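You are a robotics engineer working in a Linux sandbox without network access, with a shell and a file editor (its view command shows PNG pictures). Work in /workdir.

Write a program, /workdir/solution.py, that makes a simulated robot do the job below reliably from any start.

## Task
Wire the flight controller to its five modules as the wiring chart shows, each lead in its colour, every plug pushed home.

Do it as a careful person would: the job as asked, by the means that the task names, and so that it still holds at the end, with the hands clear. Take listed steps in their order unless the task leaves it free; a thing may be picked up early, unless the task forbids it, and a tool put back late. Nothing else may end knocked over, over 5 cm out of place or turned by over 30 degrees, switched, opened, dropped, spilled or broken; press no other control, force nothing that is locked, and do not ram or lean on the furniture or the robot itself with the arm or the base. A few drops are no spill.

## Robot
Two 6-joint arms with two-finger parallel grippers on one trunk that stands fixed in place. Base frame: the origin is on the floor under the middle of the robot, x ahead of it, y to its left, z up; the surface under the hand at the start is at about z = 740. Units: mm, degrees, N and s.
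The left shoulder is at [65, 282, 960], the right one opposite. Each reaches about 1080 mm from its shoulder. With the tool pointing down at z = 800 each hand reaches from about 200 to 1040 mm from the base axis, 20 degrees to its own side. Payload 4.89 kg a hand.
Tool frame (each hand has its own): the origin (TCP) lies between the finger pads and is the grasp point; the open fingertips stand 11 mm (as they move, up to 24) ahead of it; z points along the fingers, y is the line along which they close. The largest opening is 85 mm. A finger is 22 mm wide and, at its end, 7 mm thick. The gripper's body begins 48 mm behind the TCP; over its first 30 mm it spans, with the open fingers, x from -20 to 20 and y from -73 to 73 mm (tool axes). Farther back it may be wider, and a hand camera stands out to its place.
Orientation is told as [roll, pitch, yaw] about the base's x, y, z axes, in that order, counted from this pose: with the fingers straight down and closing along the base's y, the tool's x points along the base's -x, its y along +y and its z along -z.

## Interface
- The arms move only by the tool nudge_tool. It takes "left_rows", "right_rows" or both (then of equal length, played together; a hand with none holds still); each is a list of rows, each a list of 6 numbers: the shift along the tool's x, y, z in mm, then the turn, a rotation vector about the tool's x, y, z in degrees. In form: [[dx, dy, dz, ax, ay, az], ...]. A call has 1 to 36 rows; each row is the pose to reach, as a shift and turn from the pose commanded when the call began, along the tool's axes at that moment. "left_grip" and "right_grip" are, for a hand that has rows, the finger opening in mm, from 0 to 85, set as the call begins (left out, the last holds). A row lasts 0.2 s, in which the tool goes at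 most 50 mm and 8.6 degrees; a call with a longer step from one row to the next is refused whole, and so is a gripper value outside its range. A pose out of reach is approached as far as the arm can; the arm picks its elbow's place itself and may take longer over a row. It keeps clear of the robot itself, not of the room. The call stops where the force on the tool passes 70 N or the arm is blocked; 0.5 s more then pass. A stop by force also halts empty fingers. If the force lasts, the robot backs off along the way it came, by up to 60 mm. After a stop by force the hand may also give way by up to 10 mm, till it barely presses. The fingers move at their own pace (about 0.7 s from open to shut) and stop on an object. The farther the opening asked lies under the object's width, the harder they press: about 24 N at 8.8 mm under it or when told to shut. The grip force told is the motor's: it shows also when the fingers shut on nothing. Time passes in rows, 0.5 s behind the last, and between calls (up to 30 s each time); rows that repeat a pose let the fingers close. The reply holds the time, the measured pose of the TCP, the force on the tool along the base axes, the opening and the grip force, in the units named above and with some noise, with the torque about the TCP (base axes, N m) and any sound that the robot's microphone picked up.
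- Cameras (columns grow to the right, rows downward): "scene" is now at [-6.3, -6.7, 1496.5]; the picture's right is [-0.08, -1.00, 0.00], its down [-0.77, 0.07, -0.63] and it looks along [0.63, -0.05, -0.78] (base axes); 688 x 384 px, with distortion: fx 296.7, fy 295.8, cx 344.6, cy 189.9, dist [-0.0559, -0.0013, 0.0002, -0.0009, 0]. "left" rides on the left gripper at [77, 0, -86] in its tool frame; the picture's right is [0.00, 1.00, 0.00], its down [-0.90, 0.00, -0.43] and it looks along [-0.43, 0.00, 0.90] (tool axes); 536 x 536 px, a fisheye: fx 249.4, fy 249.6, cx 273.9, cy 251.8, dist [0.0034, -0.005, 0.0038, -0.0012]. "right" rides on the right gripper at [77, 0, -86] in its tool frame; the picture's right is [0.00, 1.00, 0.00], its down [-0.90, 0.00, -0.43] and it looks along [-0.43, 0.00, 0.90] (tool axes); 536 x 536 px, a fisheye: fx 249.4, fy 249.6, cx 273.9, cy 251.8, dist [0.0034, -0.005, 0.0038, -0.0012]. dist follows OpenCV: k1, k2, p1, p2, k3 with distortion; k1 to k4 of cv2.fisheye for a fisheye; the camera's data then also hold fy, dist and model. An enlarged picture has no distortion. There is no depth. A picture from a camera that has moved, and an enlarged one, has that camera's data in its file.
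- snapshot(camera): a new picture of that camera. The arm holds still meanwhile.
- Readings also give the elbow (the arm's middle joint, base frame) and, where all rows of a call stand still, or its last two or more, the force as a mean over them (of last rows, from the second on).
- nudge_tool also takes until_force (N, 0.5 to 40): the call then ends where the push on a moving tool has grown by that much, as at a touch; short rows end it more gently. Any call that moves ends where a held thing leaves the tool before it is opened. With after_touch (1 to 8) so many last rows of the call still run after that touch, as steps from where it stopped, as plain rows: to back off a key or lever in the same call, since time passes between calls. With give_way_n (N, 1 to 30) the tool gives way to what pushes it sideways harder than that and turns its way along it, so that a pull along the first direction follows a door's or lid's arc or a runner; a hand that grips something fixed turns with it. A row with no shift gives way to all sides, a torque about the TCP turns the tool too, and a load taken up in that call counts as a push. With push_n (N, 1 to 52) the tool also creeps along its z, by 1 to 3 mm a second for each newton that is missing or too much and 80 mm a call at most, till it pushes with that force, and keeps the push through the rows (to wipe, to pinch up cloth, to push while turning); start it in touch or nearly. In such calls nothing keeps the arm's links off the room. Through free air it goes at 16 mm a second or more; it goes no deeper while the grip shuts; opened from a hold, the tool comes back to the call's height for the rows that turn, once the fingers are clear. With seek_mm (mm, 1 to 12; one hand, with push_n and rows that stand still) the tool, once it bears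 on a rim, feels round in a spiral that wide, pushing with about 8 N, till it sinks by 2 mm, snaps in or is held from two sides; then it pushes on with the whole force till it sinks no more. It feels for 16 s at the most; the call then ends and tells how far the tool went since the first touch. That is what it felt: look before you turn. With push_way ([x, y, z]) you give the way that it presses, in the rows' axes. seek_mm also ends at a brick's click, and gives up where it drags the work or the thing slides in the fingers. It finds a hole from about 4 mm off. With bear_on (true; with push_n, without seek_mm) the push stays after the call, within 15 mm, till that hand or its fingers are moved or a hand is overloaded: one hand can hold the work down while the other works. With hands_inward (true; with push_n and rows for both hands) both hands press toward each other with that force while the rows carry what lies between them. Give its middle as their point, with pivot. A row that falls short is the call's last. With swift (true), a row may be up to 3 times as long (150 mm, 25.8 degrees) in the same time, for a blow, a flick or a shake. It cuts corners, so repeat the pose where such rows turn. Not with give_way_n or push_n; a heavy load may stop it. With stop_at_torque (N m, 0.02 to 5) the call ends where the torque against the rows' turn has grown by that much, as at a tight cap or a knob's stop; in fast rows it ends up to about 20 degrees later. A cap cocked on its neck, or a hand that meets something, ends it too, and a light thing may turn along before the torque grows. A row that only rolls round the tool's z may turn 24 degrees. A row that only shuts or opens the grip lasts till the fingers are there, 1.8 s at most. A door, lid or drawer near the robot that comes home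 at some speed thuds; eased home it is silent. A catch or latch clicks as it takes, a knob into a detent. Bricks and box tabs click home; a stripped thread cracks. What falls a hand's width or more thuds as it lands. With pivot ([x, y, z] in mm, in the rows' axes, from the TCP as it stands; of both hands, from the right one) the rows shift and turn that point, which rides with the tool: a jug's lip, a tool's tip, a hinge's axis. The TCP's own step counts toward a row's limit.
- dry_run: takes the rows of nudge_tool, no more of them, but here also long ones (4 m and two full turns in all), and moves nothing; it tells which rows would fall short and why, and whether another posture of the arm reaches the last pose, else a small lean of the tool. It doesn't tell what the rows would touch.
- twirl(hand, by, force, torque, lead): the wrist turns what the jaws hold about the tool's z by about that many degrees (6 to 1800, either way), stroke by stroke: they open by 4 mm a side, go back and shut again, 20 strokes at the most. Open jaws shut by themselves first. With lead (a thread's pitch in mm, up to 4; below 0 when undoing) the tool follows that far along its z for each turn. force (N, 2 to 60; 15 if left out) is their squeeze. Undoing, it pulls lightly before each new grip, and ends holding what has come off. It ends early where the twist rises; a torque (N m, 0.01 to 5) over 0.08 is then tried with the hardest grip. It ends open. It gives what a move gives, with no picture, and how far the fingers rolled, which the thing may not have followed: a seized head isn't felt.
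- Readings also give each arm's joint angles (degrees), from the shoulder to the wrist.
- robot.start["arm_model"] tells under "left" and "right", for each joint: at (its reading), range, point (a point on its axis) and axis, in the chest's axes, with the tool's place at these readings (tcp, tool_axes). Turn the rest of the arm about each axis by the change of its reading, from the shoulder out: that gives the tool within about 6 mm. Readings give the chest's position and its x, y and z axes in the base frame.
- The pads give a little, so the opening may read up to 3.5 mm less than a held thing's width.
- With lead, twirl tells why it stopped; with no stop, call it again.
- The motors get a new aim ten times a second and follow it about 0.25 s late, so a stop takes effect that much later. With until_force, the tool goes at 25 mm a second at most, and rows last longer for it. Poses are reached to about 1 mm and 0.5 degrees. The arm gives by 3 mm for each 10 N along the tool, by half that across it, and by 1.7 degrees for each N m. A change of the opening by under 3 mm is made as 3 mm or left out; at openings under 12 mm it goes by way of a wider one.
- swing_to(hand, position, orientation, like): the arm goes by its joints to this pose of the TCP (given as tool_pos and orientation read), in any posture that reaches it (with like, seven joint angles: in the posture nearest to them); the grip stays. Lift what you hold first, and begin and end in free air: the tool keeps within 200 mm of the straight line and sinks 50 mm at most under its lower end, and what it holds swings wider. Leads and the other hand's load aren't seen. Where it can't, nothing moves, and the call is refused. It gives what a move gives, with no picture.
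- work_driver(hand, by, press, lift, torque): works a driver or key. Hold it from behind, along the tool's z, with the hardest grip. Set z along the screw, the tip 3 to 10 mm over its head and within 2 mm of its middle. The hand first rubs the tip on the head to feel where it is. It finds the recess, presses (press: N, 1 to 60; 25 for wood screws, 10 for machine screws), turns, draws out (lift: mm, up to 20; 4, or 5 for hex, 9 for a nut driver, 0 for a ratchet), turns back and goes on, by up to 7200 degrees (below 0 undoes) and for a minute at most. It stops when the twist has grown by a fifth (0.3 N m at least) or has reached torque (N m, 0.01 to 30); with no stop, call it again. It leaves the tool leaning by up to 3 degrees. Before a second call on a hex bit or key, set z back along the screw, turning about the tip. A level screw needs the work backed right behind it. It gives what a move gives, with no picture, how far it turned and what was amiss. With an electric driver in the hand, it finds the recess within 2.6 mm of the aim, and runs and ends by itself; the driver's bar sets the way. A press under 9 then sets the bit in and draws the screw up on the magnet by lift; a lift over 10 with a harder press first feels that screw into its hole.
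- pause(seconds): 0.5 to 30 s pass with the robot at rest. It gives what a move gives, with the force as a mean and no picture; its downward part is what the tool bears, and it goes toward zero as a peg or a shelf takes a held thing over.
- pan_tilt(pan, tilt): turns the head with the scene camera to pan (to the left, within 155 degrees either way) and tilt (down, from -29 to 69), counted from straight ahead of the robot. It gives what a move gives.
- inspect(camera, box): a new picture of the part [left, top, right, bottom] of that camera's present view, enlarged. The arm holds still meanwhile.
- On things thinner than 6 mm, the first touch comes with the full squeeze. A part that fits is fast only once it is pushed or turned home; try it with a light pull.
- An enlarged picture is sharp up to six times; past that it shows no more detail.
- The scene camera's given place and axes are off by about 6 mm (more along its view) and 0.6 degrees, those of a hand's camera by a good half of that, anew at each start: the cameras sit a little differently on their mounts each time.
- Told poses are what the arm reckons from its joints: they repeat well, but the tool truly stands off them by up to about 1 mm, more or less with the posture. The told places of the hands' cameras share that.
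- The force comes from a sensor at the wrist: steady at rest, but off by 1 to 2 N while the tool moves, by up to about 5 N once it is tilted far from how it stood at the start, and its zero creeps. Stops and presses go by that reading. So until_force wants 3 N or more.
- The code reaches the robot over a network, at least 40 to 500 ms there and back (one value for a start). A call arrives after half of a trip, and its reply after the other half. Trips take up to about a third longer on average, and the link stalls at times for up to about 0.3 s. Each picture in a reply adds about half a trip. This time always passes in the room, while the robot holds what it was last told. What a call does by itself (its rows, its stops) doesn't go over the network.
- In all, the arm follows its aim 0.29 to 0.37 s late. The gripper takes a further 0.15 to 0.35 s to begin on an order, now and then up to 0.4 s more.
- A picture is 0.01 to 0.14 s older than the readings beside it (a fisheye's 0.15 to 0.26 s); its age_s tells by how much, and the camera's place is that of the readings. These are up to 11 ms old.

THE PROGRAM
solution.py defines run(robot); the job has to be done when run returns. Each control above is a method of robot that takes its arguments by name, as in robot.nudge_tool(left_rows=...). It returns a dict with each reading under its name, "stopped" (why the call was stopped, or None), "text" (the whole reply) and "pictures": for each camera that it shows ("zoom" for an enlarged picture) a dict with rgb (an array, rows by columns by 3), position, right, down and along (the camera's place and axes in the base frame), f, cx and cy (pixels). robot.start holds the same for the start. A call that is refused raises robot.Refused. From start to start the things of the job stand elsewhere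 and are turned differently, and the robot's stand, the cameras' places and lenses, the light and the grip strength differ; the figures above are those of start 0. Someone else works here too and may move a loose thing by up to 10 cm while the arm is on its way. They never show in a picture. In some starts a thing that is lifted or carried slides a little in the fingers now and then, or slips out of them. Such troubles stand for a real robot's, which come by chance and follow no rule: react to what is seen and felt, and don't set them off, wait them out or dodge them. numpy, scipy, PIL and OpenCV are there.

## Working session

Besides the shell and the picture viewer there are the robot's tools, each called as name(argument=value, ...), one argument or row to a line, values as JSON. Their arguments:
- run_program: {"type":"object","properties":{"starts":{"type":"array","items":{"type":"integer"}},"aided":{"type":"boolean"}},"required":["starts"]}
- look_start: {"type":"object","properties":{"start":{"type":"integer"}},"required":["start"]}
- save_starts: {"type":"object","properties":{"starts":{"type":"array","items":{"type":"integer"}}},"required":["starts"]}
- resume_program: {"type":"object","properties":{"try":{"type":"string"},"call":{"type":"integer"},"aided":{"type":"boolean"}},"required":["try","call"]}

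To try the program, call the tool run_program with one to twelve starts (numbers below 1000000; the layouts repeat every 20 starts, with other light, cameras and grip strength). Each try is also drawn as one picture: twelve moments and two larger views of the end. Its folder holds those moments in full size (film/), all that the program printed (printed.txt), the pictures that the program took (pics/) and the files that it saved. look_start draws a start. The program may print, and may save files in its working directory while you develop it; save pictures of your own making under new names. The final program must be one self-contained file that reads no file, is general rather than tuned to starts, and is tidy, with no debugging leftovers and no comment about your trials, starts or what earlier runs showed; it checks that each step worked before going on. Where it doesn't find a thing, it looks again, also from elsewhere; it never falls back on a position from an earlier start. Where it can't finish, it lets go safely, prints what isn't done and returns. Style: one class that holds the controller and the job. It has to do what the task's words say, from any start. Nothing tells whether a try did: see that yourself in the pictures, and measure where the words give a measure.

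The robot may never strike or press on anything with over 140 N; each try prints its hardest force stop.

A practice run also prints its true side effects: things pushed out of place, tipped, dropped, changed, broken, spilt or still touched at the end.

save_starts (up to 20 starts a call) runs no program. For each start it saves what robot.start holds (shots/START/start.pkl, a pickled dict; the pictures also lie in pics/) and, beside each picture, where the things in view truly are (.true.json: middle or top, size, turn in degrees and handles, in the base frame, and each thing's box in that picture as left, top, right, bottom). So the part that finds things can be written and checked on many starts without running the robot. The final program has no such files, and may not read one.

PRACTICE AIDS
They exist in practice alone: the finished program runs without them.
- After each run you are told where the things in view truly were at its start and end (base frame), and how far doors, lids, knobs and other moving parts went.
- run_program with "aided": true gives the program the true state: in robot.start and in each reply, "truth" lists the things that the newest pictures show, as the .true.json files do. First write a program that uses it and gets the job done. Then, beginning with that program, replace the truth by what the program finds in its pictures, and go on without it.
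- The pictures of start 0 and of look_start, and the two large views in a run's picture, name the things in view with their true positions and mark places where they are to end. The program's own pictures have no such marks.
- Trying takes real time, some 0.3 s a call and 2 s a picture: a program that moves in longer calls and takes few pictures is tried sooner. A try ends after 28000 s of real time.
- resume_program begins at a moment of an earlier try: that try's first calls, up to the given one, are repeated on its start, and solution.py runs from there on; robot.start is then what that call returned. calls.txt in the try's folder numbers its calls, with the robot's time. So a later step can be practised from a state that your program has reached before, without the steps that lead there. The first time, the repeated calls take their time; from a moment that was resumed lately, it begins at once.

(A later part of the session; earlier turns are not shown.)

run_program(
  starts=[140,141,142,143,144,146,148,149,150,152,154,157],
)

```text
start 140: the program ran to its end; ended at 1331 s after 524 calls; force stops 0; side effects: none; picture: runs/020_start140/film.png
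truly, at the start (base frame, mm): red lead middle [445.0, -399.0, 743.0]; red plug middle [475.0, -291.0, 746.0], turned -27.0 degrees; red plug middle [514.0, -311.0, 746.0], turned -27.0 degrees; yellow lead middle [700.0, 336.0, 743.0]; yellow plug middle [660.0, 231.0, 746.0], turned -10.0 degrees; yellow plug middle [704.0, 224.0, 746.0], turned -10.0 degrees; green lead middle [547.0, 286.0, 743.0]; green plug middle [523.0, 176.0, 746.0], turned -1.0 degrees; green plug middle [567.0, 176.0, 746.0], turned -1.0 degrees; blue lead middle [804.0, -372.0, 743.0]; blue plug middle [757.0, -270.0, 746.0], turned 14.0 degrees; blue plug middle [800.0, -260.0, 746.0], turned 14.0 degrees; white lead middle [778.0, 322.0, 743.0]; white plug middle [780.0, 210.0, 746.0], turned 12.0 degrees; white plug middle [823.0, 220.0, 746.0], turned 12.0 degrees
truly, at the end (base frame, mm): red lead middle [687.0, 8.0, 805.0]; red plug middle [674.0, -50.0, 787.0], turned 173.0 degrees; red plug middle [596.0, 22.0, 787.0], turned 67.0 degrees; yellow lead middle [607.0, 69.0, 863.0]; yellow plug middle [674.0, 94.0, 787.0], turned 116.0 degrees; yellow plug middle [596.0, -14.0, 787.0], turned 77.0 degrees; green lead middle [656.0, -104.0, 857.0]; green plug middle [596.0, -50.0, 787.0], turned -158.0 degrees; green plug middle [674.0, -194.0, 787.0], turned 127.0 degrees; blue lead middle [638.0, -29.0, 881.0]; blue plug middle [596.0, -86.0, 787.0], turned 75.0 degrees; blue plug middle [674.0, 22.0, 787.0], turned 87.0 degrees; white lead middle [643.0, -72.0, 850.0]; white plug middle [596.0, -122.0, 787.0], turned 130.0 degrees; white plug middle [674.0, -122.0, 787.0], turned 138.0 degrees
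{'red': 'unplug', 'blue': 'slip2', 'white': 'slide', 'yellow': 'slipholder', 'green': 'cord'}
red lead in work: a plug slipped out of the fingers
red lead in work: a plug slipped out of the fingers
red lead in work: the plug does not show in the fingers
blue lead in work: a plug slipped out of the fingers
white lead in work: a plug sits too askew in the fingers
yellow lead in work: a plug slipped out of the fingers
All five leads are plugged in.
1324

start 141: the program ran to its end; ended at 1252 s after 566 calls; force stops 0; side effects: none; picture: runs/020_start141/film.png
truly, at the start (base frame, mm): red lead middle [633.0, -351.0, 744.0]; red plug middle [648.0, -236.0, 746.0], turned -15.0 degrees; red plug middle [681.0, -256.0, 747.0], turned -20.0 degrees; yellow lead middle [746.0, 395.0, 743.0]; yellow plug middle [705.0, 291.0, 746.0], turned -10.0 degrees; yellow plug middle [748.0, 283.0, 746.0], turned -10.0 degrees; green lead middle [505.0, 330.0, 743.0]; green plug middle [526.0, 220.0, 746.0], turned 22.0 degrees; green plug middle [567.0, 237.0, 746.0], turned 22.0 degrees; blue lead middle [707.0, -315.0, 743.0]; blue plug middle [748.0, -211.0, 746.0], turned -32.0 degrees; blue plug middle [785.0, -235.0, 746.0], turned -34.0 degrees; white lead middle [916.0, 378.0, 743.0]; white plug middle [889.0, 270.0, 746.0], turned -3.0 degrees; white plug middle [932.0, 268.0, 746.0], turned -3.0 degrees; wiring chart middle [977.0, -49.0, 873.0], turned -103.0 degrees
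truly, at the end (base frame, mm): red lead middle [708.0, 41.0, 813.0]; red plug middle [646.0, 122.0, 787.0], turned 27.0 degrees; red plug middle [724.0, 50.0, 787.0], turned 87.0 degrees; yellow lead middle [711.0, 132.0, 821.0]; yellow plug middle [724.0, 194.0, 787.0], turned 143.0 degrees; yellow plug middle [646.0, 86.0, 787.0], turned 68.0 degrees; green lead middle [682.0, -25.0, 885.0]; green plug middle [646.0, 50.0, 787.0], turned 111.0 degrees; green plug middle [724.0, -94.0, 787.0], turned -173.0 degrees; blue lead middle [689.0, 62.0, 885.0]; blue plug middle [646.0, 14.0, 787.0], turned 94.0 degrees; blue plug middle [724.0, 122.0, 787.0], turned 87.0 degrees; white lead middle [693.0, 5.0, 872.0]; white plug middle [637.0, -30.0, 785.0], turned 72.0 degrees; white plug middle [724.0, -22.0, 787.0], turned 127.0 degrees
{'red': 'proud2', 'blue': 'slide', 'white': 'proud3', 'yellow': 'sweep', 'green': 'unplug'}
red lead in work: a plug has left its socket
blue lead in work: a plug sits too askew in the fingers
green lead in work: a plug slipped out of the fingers
green lead in work: a plug slipped out of the fingers
green lead in work: the plug did not go right home
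All five leads are plugged in.
1250

start 142: the program ran to its end; ended at 1116 s after 470 calls; force stops 0; side effects: none; picture: runs/020_start142/film.png
truly, at the start (base frame, mm): red lead middle [486.0, -284.0, 743.0]; red plug middle [404.0, -209.0, 746.0], turned 36.0 degrees; red plug middle [439.0, -183.0, 746.0], turned 36.0 degrees; yellow lead middle [601.0, 312.0, 743.0]; yellow plug middle [613.0, 201.0, 746.0], turned 18.0 degrees; yellow plug middle [655.0, 214.0, 746.0], turned 18.0 degrees; green lead middle [423.0, 278.0, 743.0]; green plug middle [419.0, 166.0, 746.0], turned 9.0 degrees; green plug middle [462.0, 173.0, 746.0], turned 9.0 degrees; blue lead middle [718.0, -385.0, 743.0]; blue plug middle [711.0, -273.0, 746.0], turned -8.0 degrees; blue plug middle [754.0, -279.0, 746.0], turned -8.0 degrees; white lead middle [757.0, 287.0, 743.0]; white plug middle [709.0, 185.0, 746.0], turned -14.0 degrees; white plug middle [752.0, 175.0, 746.0], turned -14.0 degrees; wiring chart middle [903.0, -42.0, 873.0], turned -96.0 degrees
truly, at the end (base frame, mm): red lead middle [614.0, -9.0, 818.0]; red plug middle [624.0, -50.0, 787.0], turned 83.0 degrees; red plug middle [545.0, 22.0, 788.0], turned 156.0 degrees; yellow lead middle [670.0, 35.0, 814.0]; yellow plug middle [608.0, -78.0, 783.0], turned -169.0 degrees; yellow plug middle [624.0, 94.0, 787.0], turned 144.0 degrees; green lead middle [579.0, -113.0, 882.0]; green plug middle [624.0, -194.0, 787.0], turned -98.0 degrees; green plug middle [546.0, -50.0, 787.0], turned -15.0 degrees; blue lead middle [556.0, -20.0, 878.0]; blue plug middle [546.0, -86.0, 787.0], turned 98.0 degrees; blue plug middle [624.0, 22.0, 787.0], turned 99.0 degrees; white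 lead middle [607.0, -70.0, 833.0]; white plug middle [546.0, -122.0, 787.0], turned 117.0 degrees; white plug middle [624.0, -122.0, 787.0], turned 138.0 degrees
{'red': 'sliptaker', 'blue': 'slide', 'white': 'unplug', 'yellow': 'proud3', 'green': 'lay1'}
red lead in work: a plug slipped out of the fingers
white lead in work: a plug slipped out of the fingers
blue lead in work: a plug sits too askew in the fingers
All five leads are plugged in.
1114

start 143: the program ran to its end; ended at 885 s after 393 calls; force stops 0; side effects: none; picture: runs/020_start143/film.png
truly, at the start (base frame, mm): red lead middle [657.0, -254.0, 744.0]; red plug middle [614.0, -149.0, 746.0], turned 12.0 degrees; red plug middle [658.0, -143.0, 746.0], turned 9.0 degrees; yellow lead middle [807.0, 429.0, 743.0]; yellow plug middle [766.0, 325.0, 746.0], turned -10.0 degrees; yellow plug middle [809.0, 317.0, 746.0], turned -10.0 degrees; green lead middle [684.0, 432.0, 743.0]; green plug middle [634.0, 332.0, 746.0], turned -15.0 degrees; green plug middle [677.0, 321.0, 746.0], turned -15.0 degrees; blue lead middle [711.0, -221.0, 744.0]; blue plug middle [738.0, -113.0, 746.0], turned -23.0 degrees; blue plug middle [779.0, -130.0, 746.0], turned -26.0 degrees; white lead middle [937.0, 397.0, 743.0]; white plug middle [933.0, 285.0, 746.0], turned 9.0 degrees; white plug middle [977.0, 292.0, 746.0], turned 9.0 degrees
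truly, at the end (base frame, mm): red lead middle [756.0, 109.0, 805.0]; red plug middle [774.0, 100.0, 787.0], turned 132.0 degrees; red plug middle [696.0, 172.0, 787.0], turned 156.0 degrees; yellow lead middle [764.0, 188.0, 824.0]; yellow plug middle [774.0, 244.0, 787.0], turned 144.0 degrees; yellow plug middle [696.0, 136.0, 787.0], turned 68.0 degrees; green lead middle [749.0, 53.0, 856.0]; green plug middle [696.0, 100.0, 787.0], turned -156.0 degrees; green plug middle [774.0, -44.0, 787.0], turned 129.0 degrees; blue lead middle [776.0, 85.0, 849.0]; blue plug middle [774.0, 172.0, 787.0], turned -47.0 degrees; blue plug middle [696.0, 64.0, 787.0], turned -114.0 degrees; white lead middle [755.0, 74.0, 849.0]; white plug middle [685.0, 21.0, 785.0], turned 44.0 degrees; white plug middle [774.0, 28.0, 787.0], turned 127.0 degrees
{'red': 'layfixed', 'blue': 'lay1', 'white': 'proud1', 'yellow': 'sweep', 'green': 'sliptaker'}
red lead in work: injected
blue lead in work: a move fell short
green lead in work: a plug slipped out of the fingers
All five leads are plugged in.
882

start 144: the program ran to its end; ended at 935 s after 407 calls; force stops 0; side effects: none; picture: runs/020_start144/film.png
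truly, at the start (base frame, mm): red lead middle [488.0, -322.0, 743.0]; red plug middle [502.0, -211.0, 746.0], turned -19.0 degrees; red plug middle [544.0, -225.0, 746.0], turned -19.0 degrees; yellow lead middle [789.0, 214.0, 743.0]; yellow plug middle [764.0, 104.0, 746.0], turned -1.0 degrees; yellow plug middle [808.0, 104.0, 746.0], turned -1.0 degrees; green lead middle [537.0, 233.0, 743.0]; green plug middle [464.0, 149.0, 746.0], turned -30.0 degrees; green plug middle [502.0, 127.0, 746.0], turned -30.0 degrees; blue lead middle [644.0, -391.0, 743.0]; blue plug middle [686.0, -288.0, 746.0], turned -33.0 degrees; blue plug middle [722.0, -312.0, 746.0], turned -33.0 degrees; white lead middle [825.0, 312.0, 744.0]; white plug middle [794.0, 204.0, 747.0], turned -7.0 degrees; white plug middle [838.0, 201.0, 746.0], turned -5.0 degrees
truly, at the end (base frame, mm): red lead middle [608.0, -58.0, 830.0]; red plug middle [596.0, 22.0, 787.0], turned 68.0 degrees; red plug middle [674.0, -50.0, 787.0], turned 87.0 degrees; yellow lead middle [615.0, 45.0, 819.0]; yellow plug middle [596.0, -14.0, 787.0], turned 82.0 degrees; yellow plug middle [674.0, 94.0, 787.0], turned 27.0 degrees; green lead middle [639.0, -106.0, 853.0]; green plug middle [596.0, -50.0, 787.0], turned -157.0 degrees; green plug middle [674.0, -194.0, 787.0], turned 130.0 degrees; blue lead middle [669.0, -58.0, 842.0]; blue plug middle [596.0, -86.0, 787.0], turned 23.0 degrees; blue plug middle [674.0, 22.0, 787.0], turned 109.0 degrees; white lead middle [654.0, -112.0, 890.0]; white plug middle [674.0, -122.0, 787.0], turned 132.0 degrees; white plug middle [596.0, -122.0, 787.0], turned -156.0 degrees
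{'red': 'slipholder', 'blue': 'cord', 'white': 'sliptaker', 'yellow': 'slide', 'green': 'sweep'}
red lead in work: a plug slipped out of the fingers
white lead in work: a plug slipped out of the fingers
yellow lead in work: a plug sits too askew in the fingers
All five leads are plugged in.
930

start 146: the program ran to its end; ended at 1245 s after 543 calls; force stops 0; side effects: none; picture: runs/020_start146/film.png
truly, at the start (base frame, mm): red lead middle [523.0, -333.0, 743.0]; red plug middle [499.0, -224.0, 746.0], turned 1.0 degrees; red plug middle [543.0, -223.0, 746.0], turned 1.0 degrees; yellow lead middle [674.0, 344.0, 743.0]; yellow plug middle [660.0, 233.0, 746.0], turned 4.0 degrees; yellow plug middle [704.0, 237.0, 746.0], turned 4.0 degrees; green lead middle [450.0, 227.0, 743.0]; green plug middle [491.0, 123.0, 746.0], turned 33.0 degrees; green plug middle [528.0, 147.0, 746.0], turned 33.0 degrees; blue lead middle [795.0, -376.0, 743.0]; blue plug middle [733.0, -282.0, 746.0], turned 22.0 degrees; blue plug middle [773.0, -266.0, 746.0], turned 22.0 degrees; white lead middle [809.0, 331.0, 743.0]; white plug middle [787.0, 221.0, 746.0], turned 0.0 degrees; white plug middle [831.0, 221.0, 746.0], turned 0.0 degrees; wiring chart middle [934.0, -52.0, 873.0], turned -81.0 degrees
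truly, at the end (base frame, mm): red lead middle [668.0, 38.0, 817.0]; red plug middle [674.0, 0.0, 787.0], turned 83.0 degrees; red plug middle [596.0, 72.0, 787.0], turned 156.0 degrees; yellow lead middle [668.0, 89.0, 829.0]; yellow plug middle [596.0, 36.0, 787.0], turned -115.0 degrees; yellow plug middle [674.0, 144.0, 787.0], turned -37.0 degrees; green lead middle [661.0, -54.0, 828.0]; green plug middle [596.0, 0.0, 787.0], turned -156.0 degrees; green plug middle [674.0, -144.0, 787.0], turned 128.0 degrees; blue lead middle [647.0, 20.0, 876.0]; blue plug middle [596.0, -36.0, 787.0], turned 84.0 degrees; blue plug middle [674.0, 72.0, 787.0], turned 88.0 degrees; white lead middle [706.0, -78.0, 850.0]; white plug middle [606.0, -79.0, 783.0], turned 104.0 degrees; white plug middle [674.0, -72.0, 787.0], turned 128.0 degrees
{'red': 'sliptaker', 'blue': 'slip2', 'white': 'proud1', 'yellow': 'slide', 'green': 'sweep'}
red lead in work: a plug slipped out of the fingers
red lead in work: a plug slipped out of the fingers
red lead in work: a plug slipped out of the fingers
blue lead in work: a plug slipped out of the fingers
blue lead in work: a plug slipped out of the fingers
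yellow lead in work: a plug sits too askew in the fingers
yellow lead in work: a plug slipped out of the fingers
All five leads are plugged in.
1243

start 148: the program ran to its end; ended at 1239 s after 446 calls; force stops 0; side effects: none; picture: runs/020_start148/film.png
truly, at the start (base frame, mm): red lead middle [577.0, -205.0, 743.0]; red plug middle [542.0, -99.0, 746.0], turned 7.0 degrees; red plug middle [586.0, -94.0, 746.0], turned 7.0 degrees; yellow lead middle [765.0, 445.0, 744.0]; yellow plug middle [711.0, 346.0, 747.0], turned -24.0 degrees; yellow plug middle [754.0, 334.0, 747.0], turned -18.0 degrees; green lead middle [518.0, 458.0, 743.0]; green plug middle [529.0, 347.0, 746.0], turned 17.0 degrees; green plug middle [571.0, 360.0, 746.0], turned 17.0 degrees; blue lead middle [697.0, -250.0, 743.0]; blue plug middle [710.0, -139.0, 746.0], turned -18.0 degrees; blue plug middle [752.0, -152.0, 746.0], turned -18.0 degrees; white lead middle [772.0, 403.0, 744.0]; white plug middle [818.0, 302.0, 746.0], turned 36.0 degrees; white plug middle [854.0, 325.0, 746.0], turned 38.0 degrees
truly, at the end (base frame, mm): red lead middle [654.0, 89.0, 819.0]; red plug middle [646.0, 171.0, 788.0], turned 68.0 degrees; red plug middle [724.0, 100.0, 787.0], turned 83.0 degrees; yellow lead middle [726.0, 122.0, 831.0]; yellow plug middle [646.0, 136.0, 787.0], turned -112.0 degrees; yellow plug middle [736.0, 216.0, 780.0], turned 177.0 degrees; green lead middle [711.0, 47.0, 817.0]; green plug middle [645.0, 100.0, 788.0], turned -156.0 degrees; green plug middle [724.0, -44.0, 787.0], turned 127.0 degrees; blue lead middle [698.0, 96.0, 843.0]; blue plug middle [645.0, 64.0, 788.0], turned 22.0 degrees; blue plug middle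 [724.0, 172.0, 787.0], turned 87.0 degrees; white lead middle [765.0, 30.0, 841.0]; white plug middle [679.0, -13.0, 763.0], turned 146.0 degrees; white plug middle [724.0, 28.0, 787.0], turned 128.0 degrees
{'red': 'slipholder', 'blue': 'sliptaker', 'white': 'proud3', 'yellow': 'proud1', 'green': 'sweep'}
red lead in work: a plug slipped out of the fingers
blue lead in work: a plug slipped out of the fingers
yellow lead in work: a plug sits too askew in the fingers
All five leads are plugged in.
1237

start 149: the program ran to its end; ended at 1959 s after 790 calls; force stops 0; side effects: none; picture: runs/020_start149/film.png
truly, at the start (base frame, mm): red lead middle [556.0, -214.0, 743.0]; red plug middle [533.0, -105.0, 746.0], turned 0.0 degrees; red plug middle [577.0, -104.0, 746.0], turned 0.0 degrees; yellow lead middle [788.0, 486.0, 743.0]; yellow plug middle [727.0, 392.0, 746.0], turned -22.0 degrees; yellow plug middle [767.0, 376.0, 746.0], turned -22.0 degrees; green lead middle [579.0, 393.0, 743.0]; green plug middle [540.0, 288.0, 746.0], turned -9.0 degrees; green plug middle [584.0, 281.0, 746.0], turned -9.0 degrees; blue lead middle [727.0, -249.0, 743.0]; blue plug middle [770.0, -146.0, 746.0], turned -34.0 degrees; blue plug middle [807.0, -171.0, 746.0], turned -34.0 degrees; white lead middle [880.0, 460.0, 743.0]; white plug middle [855.0, 351.0, 746.0], turned -2.0 degrees; white plug middle [899.0, 350.0, 746.0], turned -2.0 degrees; wiring chart middle [994.0, 86.0, 873.0], turned -89.0 degrees
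truly, at the end (base frame, mm): red lead middle [671.0, 98.0, 800.0]; red plug middle [646.0, 172.0, 787.0], turned 57.0 degrees; red plug middle [724.0, 100.0, 788.0], turned 84.0 degrees; yellow lead middle [731.0, 158.0, 833.0]; yellow plug middle [646.0, 136.0, 787.0], turned 116.0 degrees; yellow plug middle [724.0, 244.0, 787.0], turned -33.0 degrees; green lead middle [723.0, 51.0, 828.0]; green plug middle [646.0, 100.0, 787.0], turned -167.0 degrees; green plug middle [724.0, -44.0, 787.0], turned 98.0 degrees; blue lead middle [714.0, 97.0, 814.0]; blue plug middle [646.0, 64.0, 787.0], turned -7.0 degrees; blue plug middle [724.0, 172.0, 787.0], turned 129.0 degrees; white lead middle [709.0, 74.0, 831.0]; white plug middle [646.0, 28.0, 787.0], turned 150.0 degrees; white plug middle [724.0, 28.0, 787.0], turned 137.0 degrees
{'red': 'slip2', 'blue': 'sliptaker', 'white': 'slipholder', 'yellow': 'proud3', 'green': 'proud2'}
red lead in work: a plug slipped out of the fingers
blue lead in work: a plug slipped out of the fingers
blue lead in work: the plug did not go right home
white lead in work: a plug slipped out of the fingers
red lead in work: something is in the way of the fingers
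blue lead in work: the plug did not go right home
yellow lead in work: a plug has left its socket
yellow lead in work: the fingers did not close on the plug
yellow lead in work: the fingers did not close on the plug
yellow lead in work: the fingers did not close on the plug
green lead in work: a plug has left its socket
All five leads are plugged in.
1953

start 150: the program ran to its end; ended at 1932 s after 758 calls; force stops 0; side effects: none; picture: runs/020_start150/film.png
truly, at the start (base frame, mm): red lead middle [501.0, -348.0, 743.0]; red plug middle [512.0, -237.0, 746.0], turned -17.0 degrees; red plug middle [554.0, -249.0, 746.0], turned -17.0 degrees; yellow lead middle [707.0, 387.0, 744.0]; yellow plug middle [667.0, 279.0, 746.0], turned -7.0 degrees; yellow plug middle [711.0, 280.0, 746.0], turned -11.0 degrees; green lead middle [532.0, 345.0, 743.0]; green plug middle [518.0, 234.0, 746.0], turned 4.0 degrees; green plug middle [562.0, 238.0, 746.0], turned 4.0 degrees; blue lead middle [708.0, -367.0, 743.0]; blue plug middle [678.0, -259.0, 746.0], turned 4.0 degrees; blue plug middle [721.0, -256.0, 746.0], turned 4.0 degrees; white lead middle [779.0, 379.0, 744.0]; white plug middle [776.0, 270.0, 746.0], turned 3.0 degrees; white plug middle [819.0, 272.0, 746.0], turned 11.0 degrees; wiring chart middle [973.0, 8.0, 873.0], turned -100.0 degrees
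truly, at the end (base frame, mm): red lead middle [650.0, 8.0, 802.0]; red plug middle [674.0, 0.0, 787.0], turned 128.0 degrees; red plug middle [596.0, 72.0, 787.0], turned 157.0 degrees; yellow lead middle [630.0, 84.0, 885.0]; yellow plug middle [596.0, 36.0, 787.0], turned 30.0 degrees; yellow plug middle [674.0, 144.0, 787.0], turned -143.0 degrees; green lead middle [648.0, -46.0, 857.0]; green plug middle [595.0, 0.0, 787.0], turned -157.0 degrees; green plug middle [674.0, -144.0, 787.0], turned 99.0 degrees; blue lead middle [672.0, -1.0, 862.0]; blue plug middle [596.0, -36.0, 787.0], turned 108.0 degrees; blue plug middle [674.0, 72.0, 787.0], turned 88.0 degrees; white lead middle [647.0, -41.0, 869.0]; white plug middle [596.0, -72.0, 787.0], turned 168.0 degrees; white plug middle [674.0, -72.0, 787.0], turned 138.0 degrees
{'red': 'layfixed', 'blue': 'slip2', 'white': 'unplug', 'yellow': 'proud2', 'green': 'proud3'}
red lead in work: injected
blue lead in work: a plug slipped out of the fingers
white lead in work: a plug slipped out of the fingers
yellow lead in work: something is in the way of the fingers
yellow lead in work: something is in the way of the fingers
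yellow lead in work: something is in the way of the fingers
yellow lead in work: something is in the way of the fingers
yellow lead in work: a plug sits too askew in the fingers
green lead in work: a plug has left its socket
yellow lead in work: a plug has left its socket
All five leads are plugged in.
1923

start 152: the program ran to its end; ended at 1000 s after 404 calls; force stops 0; side effects: none; picture: runs/020_start152/film.png
truly, at the start (base frame, mm): red lead middle [671.0, -424.0, 743.0]; red plug middle [701.0, -316.0, 746.0], turned -27.0 degrees; red plug middle [740.0, -336.0, 746.0], turned -27.0 degrees; yellow lead middle [825.0, 365.0, 745.0]; yellow plug middle [817.0, 256.0, 747.0], turned -180.0 degrees; yellow plug middle [845.0, 261.0, 746.0], turned -165.0 degrees; green lead middle [764.0, 329.0, 743.0]; green plug middle [704.0, 234.0, 746.0], turned -21.0 degrees; green plug middle [746.0, 219.0, 746.0], turned -21.0 degrees; blue lead middle [827.0, -453.0, 743.0]; blue plug middle [817.0, -341.0, 746.0], turned -6.0 degrees; blue plug middle [861.0, -346.0, 746.0], turned -6.0 degrees; white lead middle [923.0, 330.0, 743.0]; white plug middle [926.0, 219.0, 746.0], turned 8.0 degrees; white plug middle [966.0, 227.0, 746.0], turned 12.0 degrees
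truly, at the end (base frame, mm): red lead middle [819.0, -8.0, 822.0]; red plug middle [824.0, -50.0, 787.0], turned 83.0 degrees; red plug middle [746.0, 22.0, 787.0], turned 156.0 degrees; yellow lead middle [815.0, 27.0, 876.0]; yellow plug middle [824.0, 94.0, 787.0], turned -36.0 degrees; yellow plug middle [746.0, -14.0, 787.0], turned -100.0 degrees; green lead middle [766.0, -116.0, 833.0]; green plug middle [746.0, -50.0, 787.0], turned 98.0 degrees; green plug middle [824.0, -194.0, 787.0], turned 126.0 degrees; blue lead middle [814.0, -60.0, 816.0]; blue plug middle [746.0, -86.0, 787.0], turned 23.0 degrees; blue plug middle [824.0, 22.0, 787.0], turned 88.0 degrees; white lead middle [802.0, -77.0, 856.0]; white plug middle [746.0, -122.0, 787.0], turned 137.0 degrees; white plug middle [824.0, -122.0, 787.0], turned 139.0 degrees
{'red': 'sliptaker', 'blue': 'sweep', 'white': 'slide', 'yellow': 'cord', 'green': 'layfixed'}
red lead in work: a plug slipped out of the fingers
white lead in work: a plug sits too askew in the fingers
green lead in work: injected
green lead in work: the plug has turned in the fingers
All five leads are plugged in.
993

start 154: the program ran to its end; ended at 1266 s after 554 calls; force stops 0; side effects: none; picture: runs/020_start154/film.png
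truly, at the start (base frame, mm): red lead middle [640.0, -282.0, 743.0]; red plug middle [590.0, -182.0, 746.0], turned 15.0 degrees; red plug middle [632.0, -171.0, 746.0], turned 15.0 degrees; yellow lead middle [792.0, 458.0, 745.0]; yellow plug middle [765.0, 356.0, 747.0], turned -10.0 degrees; yellow plug middle [793.0, 343.0, 747.0], turned -9.0 degrees; green lead middle [711.0, 404.0, 743.0]; green plug middle [641.0, 315.0, 746.0], turned -28.0 degrees; green plug middle [681.0, 298.0, 746.0], turned -26.0 degrees; blue lead middle [811.0, -287.0, 743.0]; blue plug middle [788.0, -178.0, 746.0], turned 1.0 degrees; blue plug middle [832.0, -177.0, 746.0], turned 0.0 degrees; white lead middle [824.0, 382.0, 743.0]; white plug middle [861.0, 277.0, 746.0], turned 30.0 degrees; white plug middle [898.0, 300.0, 746.0], turned 30.0 degrees
truly, at the end (base frame, mm): red lead middle [771.0, 111.0, 819.0]; red plug middle [774.0, 50.0, 787.0], turned 82.0 degrees; red plug middle [696.0, 122.0, 787.0], turned 169.0 degrees; yellow lead middle [757.0, 144.0, 813.0]; yellow plug middle [774.0, 195.0, 787.0], turned 143.0 degrees; yellow plug middle [696.0, 86.0, 787.0], turned 78.0 degrees; green lead middle [722.0, -28.0, 880.0]; green plug middle [696.0, 50.0, 787.0], turned 150.0 degrees; green plug middle [774.0, -94.0, 787.0], turned 128.0 degrees; blue lead middle [734.0, 56.0, 885.0]; blue plug middle [774.0, 122.0, 787.0], turned -47.0 degrees; blue plug middle [696.0, 14.0, 787.0], turned -115.0 degrees; white lead middle [807.0, -26.0, 851.0]; white plug middle [709.0, -39.0, 783.0], turned 112.0 degrees; white plug middle [774.0, -22.0, 787.0], turned 129.0 degrees
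{'red': 'cord', 'blue': 'lay1', 'white': 'proud2', 'yellow': 'proud1', 'green': 'unplug'}
yellow lead in work: a plug has left its socket
green lead in work: a plug slipped out of the fingers
All five leads are plugged in.
1264

start 157: the program ran to its end; ended at 1337 s after 484 calls; force stops 0; side effects: none; picture: runs/020_start157/film.png
truly, at the start (base frame, mm): red lead middle [672.0, -305.0, 743.0]; red plug middle [673.0, -193.0, 746.0], turned -12.0 degrees; red plug middle [716.0, -202.0, 746.0], turned -12.0 degrees; yellow lead middle [952.0, 308.0, 743.0]; yellow plug middle [939.0, 197.0, 746.0], turned 4.0 degrees; yellow plug middle [982.0, 200.0, 746.0], turned 4.0 degrees; green lead middle [611.0, 344.0, 743.0]; green plug middle [626.0, 233.0, 746.0], turned 19.0 degrees; green plug middle [668.0, 247.0, 746.0], turned 19.0 degrees; blue lead middle [773.0, -341.0, 743.0]; blue plug middle [812.0, -236.0, 746.0], turned -32.0 degrees; blue plug middle [849.0, -259.0, 746.0], turned -32.0 degrees; white lead middle [917.0, 379.0, 744.0]; white plug middle [904.0, 268.0, 746.0], turned 4.0 degrees; white plug middle [948.0, 272.0, 746.0], turned 5.0 degrees
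truly, at the end (base frame, mm): red lead middle [787.0, 38.0, 812.0]; red plug middle [746.0, 122.0, 787.0], turned 92.0 degrees; red plug middle [824.0, 50.0, 787.0], turned 87.0 degrees; yellow lead middle [824.0, 119.0, 867.0]; yellow plug middle [824.0, 194.0, 787.0], turned 10.0 degrees; yellow plug middle [746.0, 86.0, 787.0], turned -113.0 degrees; green lead middle [794.0, -7.0, 858.0]; green plug middle [745.0, 50.0, 787.0], turned -156.0 degrees; green plug middle [824.0, -94.0, 787.0], turned 128.0 degrees; blue lead middle [798.0, 44.0, 878.0]; blue plug middle [824.0, 122.0, 787.0], turned -47.0 degrees; blue plug middle [746.0, 14.0, 787.0], turned -112.0 degrees; white lead middle [798.0, -1.0, 879.0]; white plug middle [746.0, -22.0, 787.0], turned 167.0 degrees; white plug middle [824.0, -22.0, 787.0], turned 138.0 degrees
{'red': 'slide', 'blue': 'lay1', 'white': 'slipholder', 'yellow': 'unplug', 'green': 'sliptaker'}
red lead in work: a plug sits too askew in the fingers
white lead in work: the fingers came down on something
white lead in work: a plug slipped out of the fingers
green lead in work: a plug slipped out of the fingers
yellow lead in work: a plug slipped out of the fingers
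All five leads are plugged in.
1332
```

```bash
cd /workdir; for s in 141 142 143 146 148 154; do echo "== $s"; grep -n -E "FAULT proud|look seated|off_home|!!!|pop" runs/020_start$s/log.txt | cut -c1-150 | awk '/FAULT/{f=1} f' | sed -e 's/   */ /g' | tail -32; done | head -190
```

```text
== 141
509:1025.5 pull_out<fetch_lead r 11 [ 718.7 -102.5 837. ] [ 0. -35. 59.9] F [ 0.6 -0.4 0.6] gap 12.8 ['heard: pop']
534:!!! RuntimeError('a plug slipped out of the fingers')
570: look seated left green ('col 1.00 out 0.24', 'off', array([ 0.2, 0.3, -0.3]), 'turn 0.4')
571: off_home 2 -0.16
595: look seated right green ('col 1.00 out 0.22', 'off', array([-0.1, -0.5, 1.5]), 'turn 0.4')
596: off_home 9 1.62
599:1198.1 pull_out<let_go r 11 [729.4 -85. 833.2] [-0.2 0.8 60.1] F [-0.1 0. -0.8] gap 12.8 ['heard: pop']
601:!!! RuntimeError('the plug did not go right home')
614: look seated right green ('col 1.00 out 0.22', 'off', array([-0.1, -0.4, 0.8]), 'turn 0.6')
615: off_home 9 0.95
619: look seated scene red ('col 1.00 out 0.27', 'off', array([ 0.2, 0.3, -0.5]), 'turn 0.7')
620: off_home 0 -0.21
622: look seated scene red ('col 0.99 out 0.23', 'off', array([ 0.4, 0.4, -0. ]), 'turn 1.3')
623: off_home 7 0.4
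625: look seated scene blue ('col 1.00 out 0.28', 'off', array([ 0.2, 0. , -0.2]), 'turn 0.8')
626: off_home 3 0.05
628: look seated scene blue ('col 0.65 out 0.22', 'off', array([ 0. , 0.3, -0.6]), 'turn 0.5')
629: off_home 6 -0.39
631: look seated scene white ('col 0.76 out 0.37', 'off', array([ 0.6, 0.1, -0.1]), 'turn 1.4')
632: off_home 8 0.32
634: look seated scene white ('col 0.45 out 0.15', 'off', array([ 1. , -0. , -8.5]), 'turn 3.3')
636: look seated right white None
638: look seated right white None
639: off_home 4 -7.44
642: look seated scene yellow ('col 1.00 out 0.30', 'off', array([ 0.3, 0.1, -0.7]), 'turn 0.8')
643: off_home 1 -0.47
645: look seated scene yellow ('col 1.00 out 0.32', 'off', array([ 0.4, 0.5, -0.6]), 'turn 1.2')
646: off_home 5 -0.21
648: look seated scene green ('col 1.00 out 0.27', 'off', array([ 0.2, 0.1, -0.4]), 'turn 0.6')
649: off_home 2 -0.24
651: look seated scene green ('col 1.00 out 0.32', 'off', array([ 0.7, -0.1, -0.5]), 'turn 2.0')
652: off_home 9 0.16
== 142
367: look seated left green ('col 1.00 out 0.25', 'off', array([ 0.5, 0.7, -0.1]), 'turn 1.5')
368: off_home 2 0.35
384: look seated right green ('col 1.00 out 0.25', 'off', array([-0.5, 0.4, -0.3]), 'turn 0.7')
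385: off_home 9 -0.12
446:!!! RuntimeError('a plug sits too askew in the fingers')
488: look seated right blue ('col 1.00 out 0.25', 'off', array([ 0.2, -0. , -0.9]), 'turn 0.7')
489: off_home 3 -0.65
505: look seated left blue ('col 1.00 out 0.25', 'off', array([ 0.3, 0.1, -0.7]), 'turn 0.5')
506: off_home 6 -0.49
510: look seated scene red ('col 1.00 out 0.29', 'off', array([ 1. , 0.2, -0.7]), 'turn 2.6')
511: off_home 0 0.21
513: look seated scene red ('col 0.52 out 0.20', 'off', array([ 0.5, -0.1, 0. ]), 'turn 1.3')
515: look seated right red ('col 0.52 out 0.14', 'off', array([-1. , -0.2, -2. ]), 'turn 2.2')
517: look seated right red ('col 0.67 out 0.15', 'off', array([-0.6, 0.4, -0.9]), 'turn 0.4')
518: off_home 7 -0.75
521: look seated scene white ('col 0.85 out 0.38', 'off', array([ 0.1, -0.2, -0. ]), 'turn 0.7')
522: off_home 4 0.21
524: look seated scene white ('col 0.73 out 0.27', 'off', array([ 0.1, -0.4, -0.2]), 'turn 0.6')
525: off_home 8 0.01
527: look seated scene yellow None
529: look seated left yellow None
531: look seated left yellow None
534: look seated scene yellow ('col 1.00 out 0.30', 'off', array([ 0.3, -0.1, -0.1]), 'turn 0.9')
535: off_home 5 0.25
537: look seated scene green ('col 1.00 out 0.27', 'off', array([ 0.6, -0.6, -0.1]), 'turn 1.5')
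538: off_home 2 0.43
540: look seated scene green ('col 1.00 out 0.29', 'off', array([ 0.2, -0.1, 0.2]), 'turn 0.7')
541: off_home 9 0.37
543: look seated scene blue ('col 1.00 out 0.29', 'off', array([ 0.5, -0.6, -0.3]), 'turn 1.4')
544: off_home 3 0.11
546: look seated scene blue ('col 0.88 out 0.30', 'off', array([ 0.6, 0.3, -0.1]), 'turn 1.3')
547: off_home 6 0.32
== 143
254: 537.1 let_go<plug_in l 2 [678.6 27. 814.3] [ -0.2 -35.8 0.4] F [-1.6 4.9 6.4] gap 13.2 ['heard: pop']
258: look seated left white None
308: look seated right yellow ('col 1.00 out 0.26', 'off', array([-0.2, 0.2, -0.5]), 'turn 0.4')
309: off_home 1 -0.32
329: look seated left yellow ('col 1.00 out 0.27', 'off', array([ 0.4, -0.1, -0.4]), 'turn 0.5')
330: off_home 5 -0.23
368:!!! RuntimeError('a plug slipped out of the fingers')
404: look seated right green ('col 1.00 out 0.24', 'off', array([-0.3, 0.2, -0.2]), 'turn 0.7')
405: off_home 9 -0.0
422: look seated left green ('col 1.00 out 0.25', 'off', array([ 0.5, 0.4, -0.6]), 'turn 1.5')
423: off_home 2 -0.13
427: look seated scene red ('col 1.00 out 0.28', 'off', array([ 0.3, 0.3, -0. ]), 'turn 0.9')
428: off_home 0 0.29
430: look seated scene red ('col 1.00 out 0.27', 'off', array([ 0.5, -0.1, 0.3]), 'turn 1.2')
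431: off_home 7 0.71
433: look seated scene blue ('col 1.00 out 0.29', 'off', array([0.3, 0.1, 0.1]), 'turn 0.7')
434: off_home 3 0.29
436: look seated scene blue ('col 0.66 out 0.24', 'off', array([ 0.1, 0.1, -0.2]), 'turn 1.1')
437: off_home 6 0.15
439: look seated scene white ('col 0.88 out 0.37', 'off', array([0.5, 0. , 0.2]), 'turn 1.4')
440: off_home 8 0.69
442: look seated scene white None
444: look seated right white None
446: look seated right white None
449: look seated scene yellow ('col 1.00 out 0.31', 'off', array([0.3, 0.4, 0.2]), 'turn 1.0')
450: off_home 1 0.5
452: look seated scene yellow ('col 1.00 out 0.32', 'off', array([0.4, 0.3, 0. ]), 'turn 1.2')
453: off_home 5 0.42
455: look seated scene green ('col 1.00 out 0.31', 'off', array([ 0.5, -0.2, 0.2]), 'turn 1.3')
456: off_home 9 0.62
458: look seated scene green ('col 1.00 out 0.26', 'off', array([ 0.8, 0.4, -0. ]), 'turn 2.1')
459: off_home 2 0.64
== 146
432: off_home 9 -0.16
452: look seated left green ('col 1.00 out 0.25', 'off', array([ 0.1, 0.3, -0.2]), 'turn 1.1')
453: off_home 2 0.16
514:!!! RuntimeError('a plug sits too askew in the fingers')
520:!!! RuntimeError('a plug slipped out of the fingers')
576: look seated right yellow ('col 1.00 out 0.25', 'off', array([-0. , 0.1, -0.3]), 'turn 0.2')
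577: off_home 1 -0.2
593: look seated left yellow ('col 1.00 out 0.28', 'off', array([ 0.1, -0.2, -0.4]), 'turn 0.4')
594: off_home 5 -0.31
598: look seated scene red ('col 1.00 out 0.25', 'off', array([ 0.5, 0.3, -0.2]), 'turn 1.4')
599: off_home 0 0.26
601: look seated scene red ('col 0.80 out 0.19', 'off', array([0.4, 0.5, 0.2]), 'turn 1.1')
602: off_home 7 0.57
604: look seated scene blue ('col 1.00 out 0.27', 'off', array([0.6, 0. , 0. ]), 'turn 1.4')
605: off_home 3 0.5
607: look seated scene blue ('col 0.53 out 0.22', 'off', array([ 0.2, 0.3, -0. ]), 'turn 0.4')
609: look seated left blue ('col 1.00 out 0.24', 'off', array([-1.3, -0.1, -1.4]), 'turn 2.5')
610: off_home 6 -0.6
613: look seated scene white ('col 0.70 out 0.21', 'off', array([ 0. , 0. , -0.3]), 'turn 0.1')
614: off_home 8 -0.23
616: look seated scene white ('col 0.40 out 0.17', 'off', array([ 0.1, -0.2, -8.9]), 'turn 1.1')
618: look seated right white None
620: look seated right white None
621: off_home 4 -8.56
624: look seated scene green ('col 1.00 out 0.28', 'off', array([ 0.3, -0.2, -0.1]), 'turn 0.9')
625: off_home 9 0.16
627: look seated scene green ('col 1.00 out 0.24', 'off', array([ 0.4, -0.1, 0. ]), 'turn 1.1')
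628: off_home 2 0.4
630: look seated scene yellow ('col 1.00 out 0.26', 'off', array([ 0.3, 0.1, -0.1]), 'turn 0.9')
631: off_home 1 0.24
633: look seated scene yellow ('col 1.00 out 0.28', 'off', array([ 0.2, 0.2, -0.3]), 'turn 0.7')
634: off_home 5 -0.07
== 148
401:!!! RuntimeError('a plug sits too askew in the fingers')
441:FAULT proud1
446:1085.2 let_go<plug_in l 2 [719.7 251.3 815.5] [ 0.2 -35.6 -60.1] F [1.9 1.6 2.9] gap 14.0 ['heard: pop']
450: look seated left yellow None
467: look seated right yellow ('col 1.00 out 0.28', 'off', array([-0.2, 0.3, -0.8]), 'turn 0.2')
468: off_home 1 -0.75
472: look seated scene red ('col 1.00 out 0.26', 'off', array([0.6, 0.2, 0.3]), 'turn 3.1')
473: off_home 0 1.38
475: look seated scene blue ('col 1.00 out 0.30', 'off', array([ 0.6, 0.1, -0.2]), 'turn 1.7')
476: off_home 6 0.33
478: look seated scene blue ('col 0.73 out 0.20', 'off', array([ 0.8, -0.5, -1. ]), 'turn 2.3')
479: off_home 3 -0.22
481: look seated scene red None
483: look seated right red ('col 0.35 out 0.14', 'off', array([-1.2, 0.7, -1.5]), 'turn 2.6')
485: look seated right red ('col 1.00 out 0.22', 'off', array([-1.6, -0.4, -1.1]), 'turn 2.8')
486: off_home 7 -0.17
489: look seated scene white ('col 0.51 out 0.35', 'off', array([ 0.3, 0.1, -0.3]), 'turn 0.8')
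491: look seated right white ('col 0.43 out 0.24', 'off', array([-1.5, 0.1, -0.7]), 'turn 2.3')
493: look seated right white ('col 0.50 out 0.21', 'off', array([-1.1, -0.7, -1.4]), 'turn 2.4')
494: off_home 8 -0.05
497: look seated scene white None
499: look seated right white None
501: look seated right white None
504: look seated scene green ('col 1.00 out 0.32', 'off', array([ 0.4, -0. , -0.3]), 'turn 1.1')
505: off_home 9 0.07
507: look seated scene green ('col 1.00 out 0.26', 'off', array([ 1.4, 0.4, -0.8]), 'turn 3.5')
508: off_home 2 0.38
510: look seated scene yellow None
512: look seated left yellow None
514: look seated left yellow None
517: look seated scene yellow ('col 1.00 out 0.30', 'off', array([ 0.3, -0.1, -0.4]), 'turn 0.6')
518: off_home 1 -0.25
== 154
469: off_home 5 0.55
513: look seated right green ('col 1.00 out 0.22', 'off', array([-0.1, 0.1, -0.2]), 'turn 0.5')
514: off_home 9 -0.05
521:!!! RuntimeError('a plug slipped out of the fingers')
543:1113.9 pull_out<fetch_lead r 11 [ 768.5 -101.4 837. ] [ 0.1 -34.8 59.8] F [ 0.5 -0.9 0.3] gap 12.7 ['heard: pop']
580: look seated left green ('col 1.00 out 0.24', 'off', array([ 0.2, 0.4, -0.2]), 'turn 0.4')
581: off_home 2 -0.05
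597: look seated right green ('col 1.00 out 0.23', 'off', array([ 0.4, 0.1, -0. ]), 'turn 1.0')
598: off_home 9 0.32
602: look seated scene red ('col 1.00 out 0.24', 'off', array([0.3, 0.3, 0.3]), 'turn 1.0')
603: off_home 0 0.64
605: look seated scene red ('col 0.87 out 0.20', 'off', array([0.5, 0. , 0.4]), 'turn 1.3')
606: off_home 7 0.85
608: look seated scene blue ('col 1.00 out 0.26', 'off', array([ 0.1, -0. , 0.3]), 'turn 0.3')
609: off_home 3 0.41
611: look seated scene blue None
613: look seated left blue ('col 1.00 out 0.25', 'off', array([-1.2, 0.2, -0.7]), 'turn 2.1')
614: off_home 6 -0.05
617: look seated scene white ('col 0.88 out 0.23', 'off', array([ 0.2, -0.3, 0.1]), 'turn 0.7')
618: off_home 8 0.37
620: look seated scene yellow ('col 1.00 out 0.27', 'off', array([ 0.4, 0.1, -0.1]), 'turn 1.0')
621: off_home 1 0.25
623: look seated scene yellow ('col 1.00 out 0.27', 'off', array([0.4, 0.2, 0.2]), 'turn 1.0')
624: off_home 5 0.54
```

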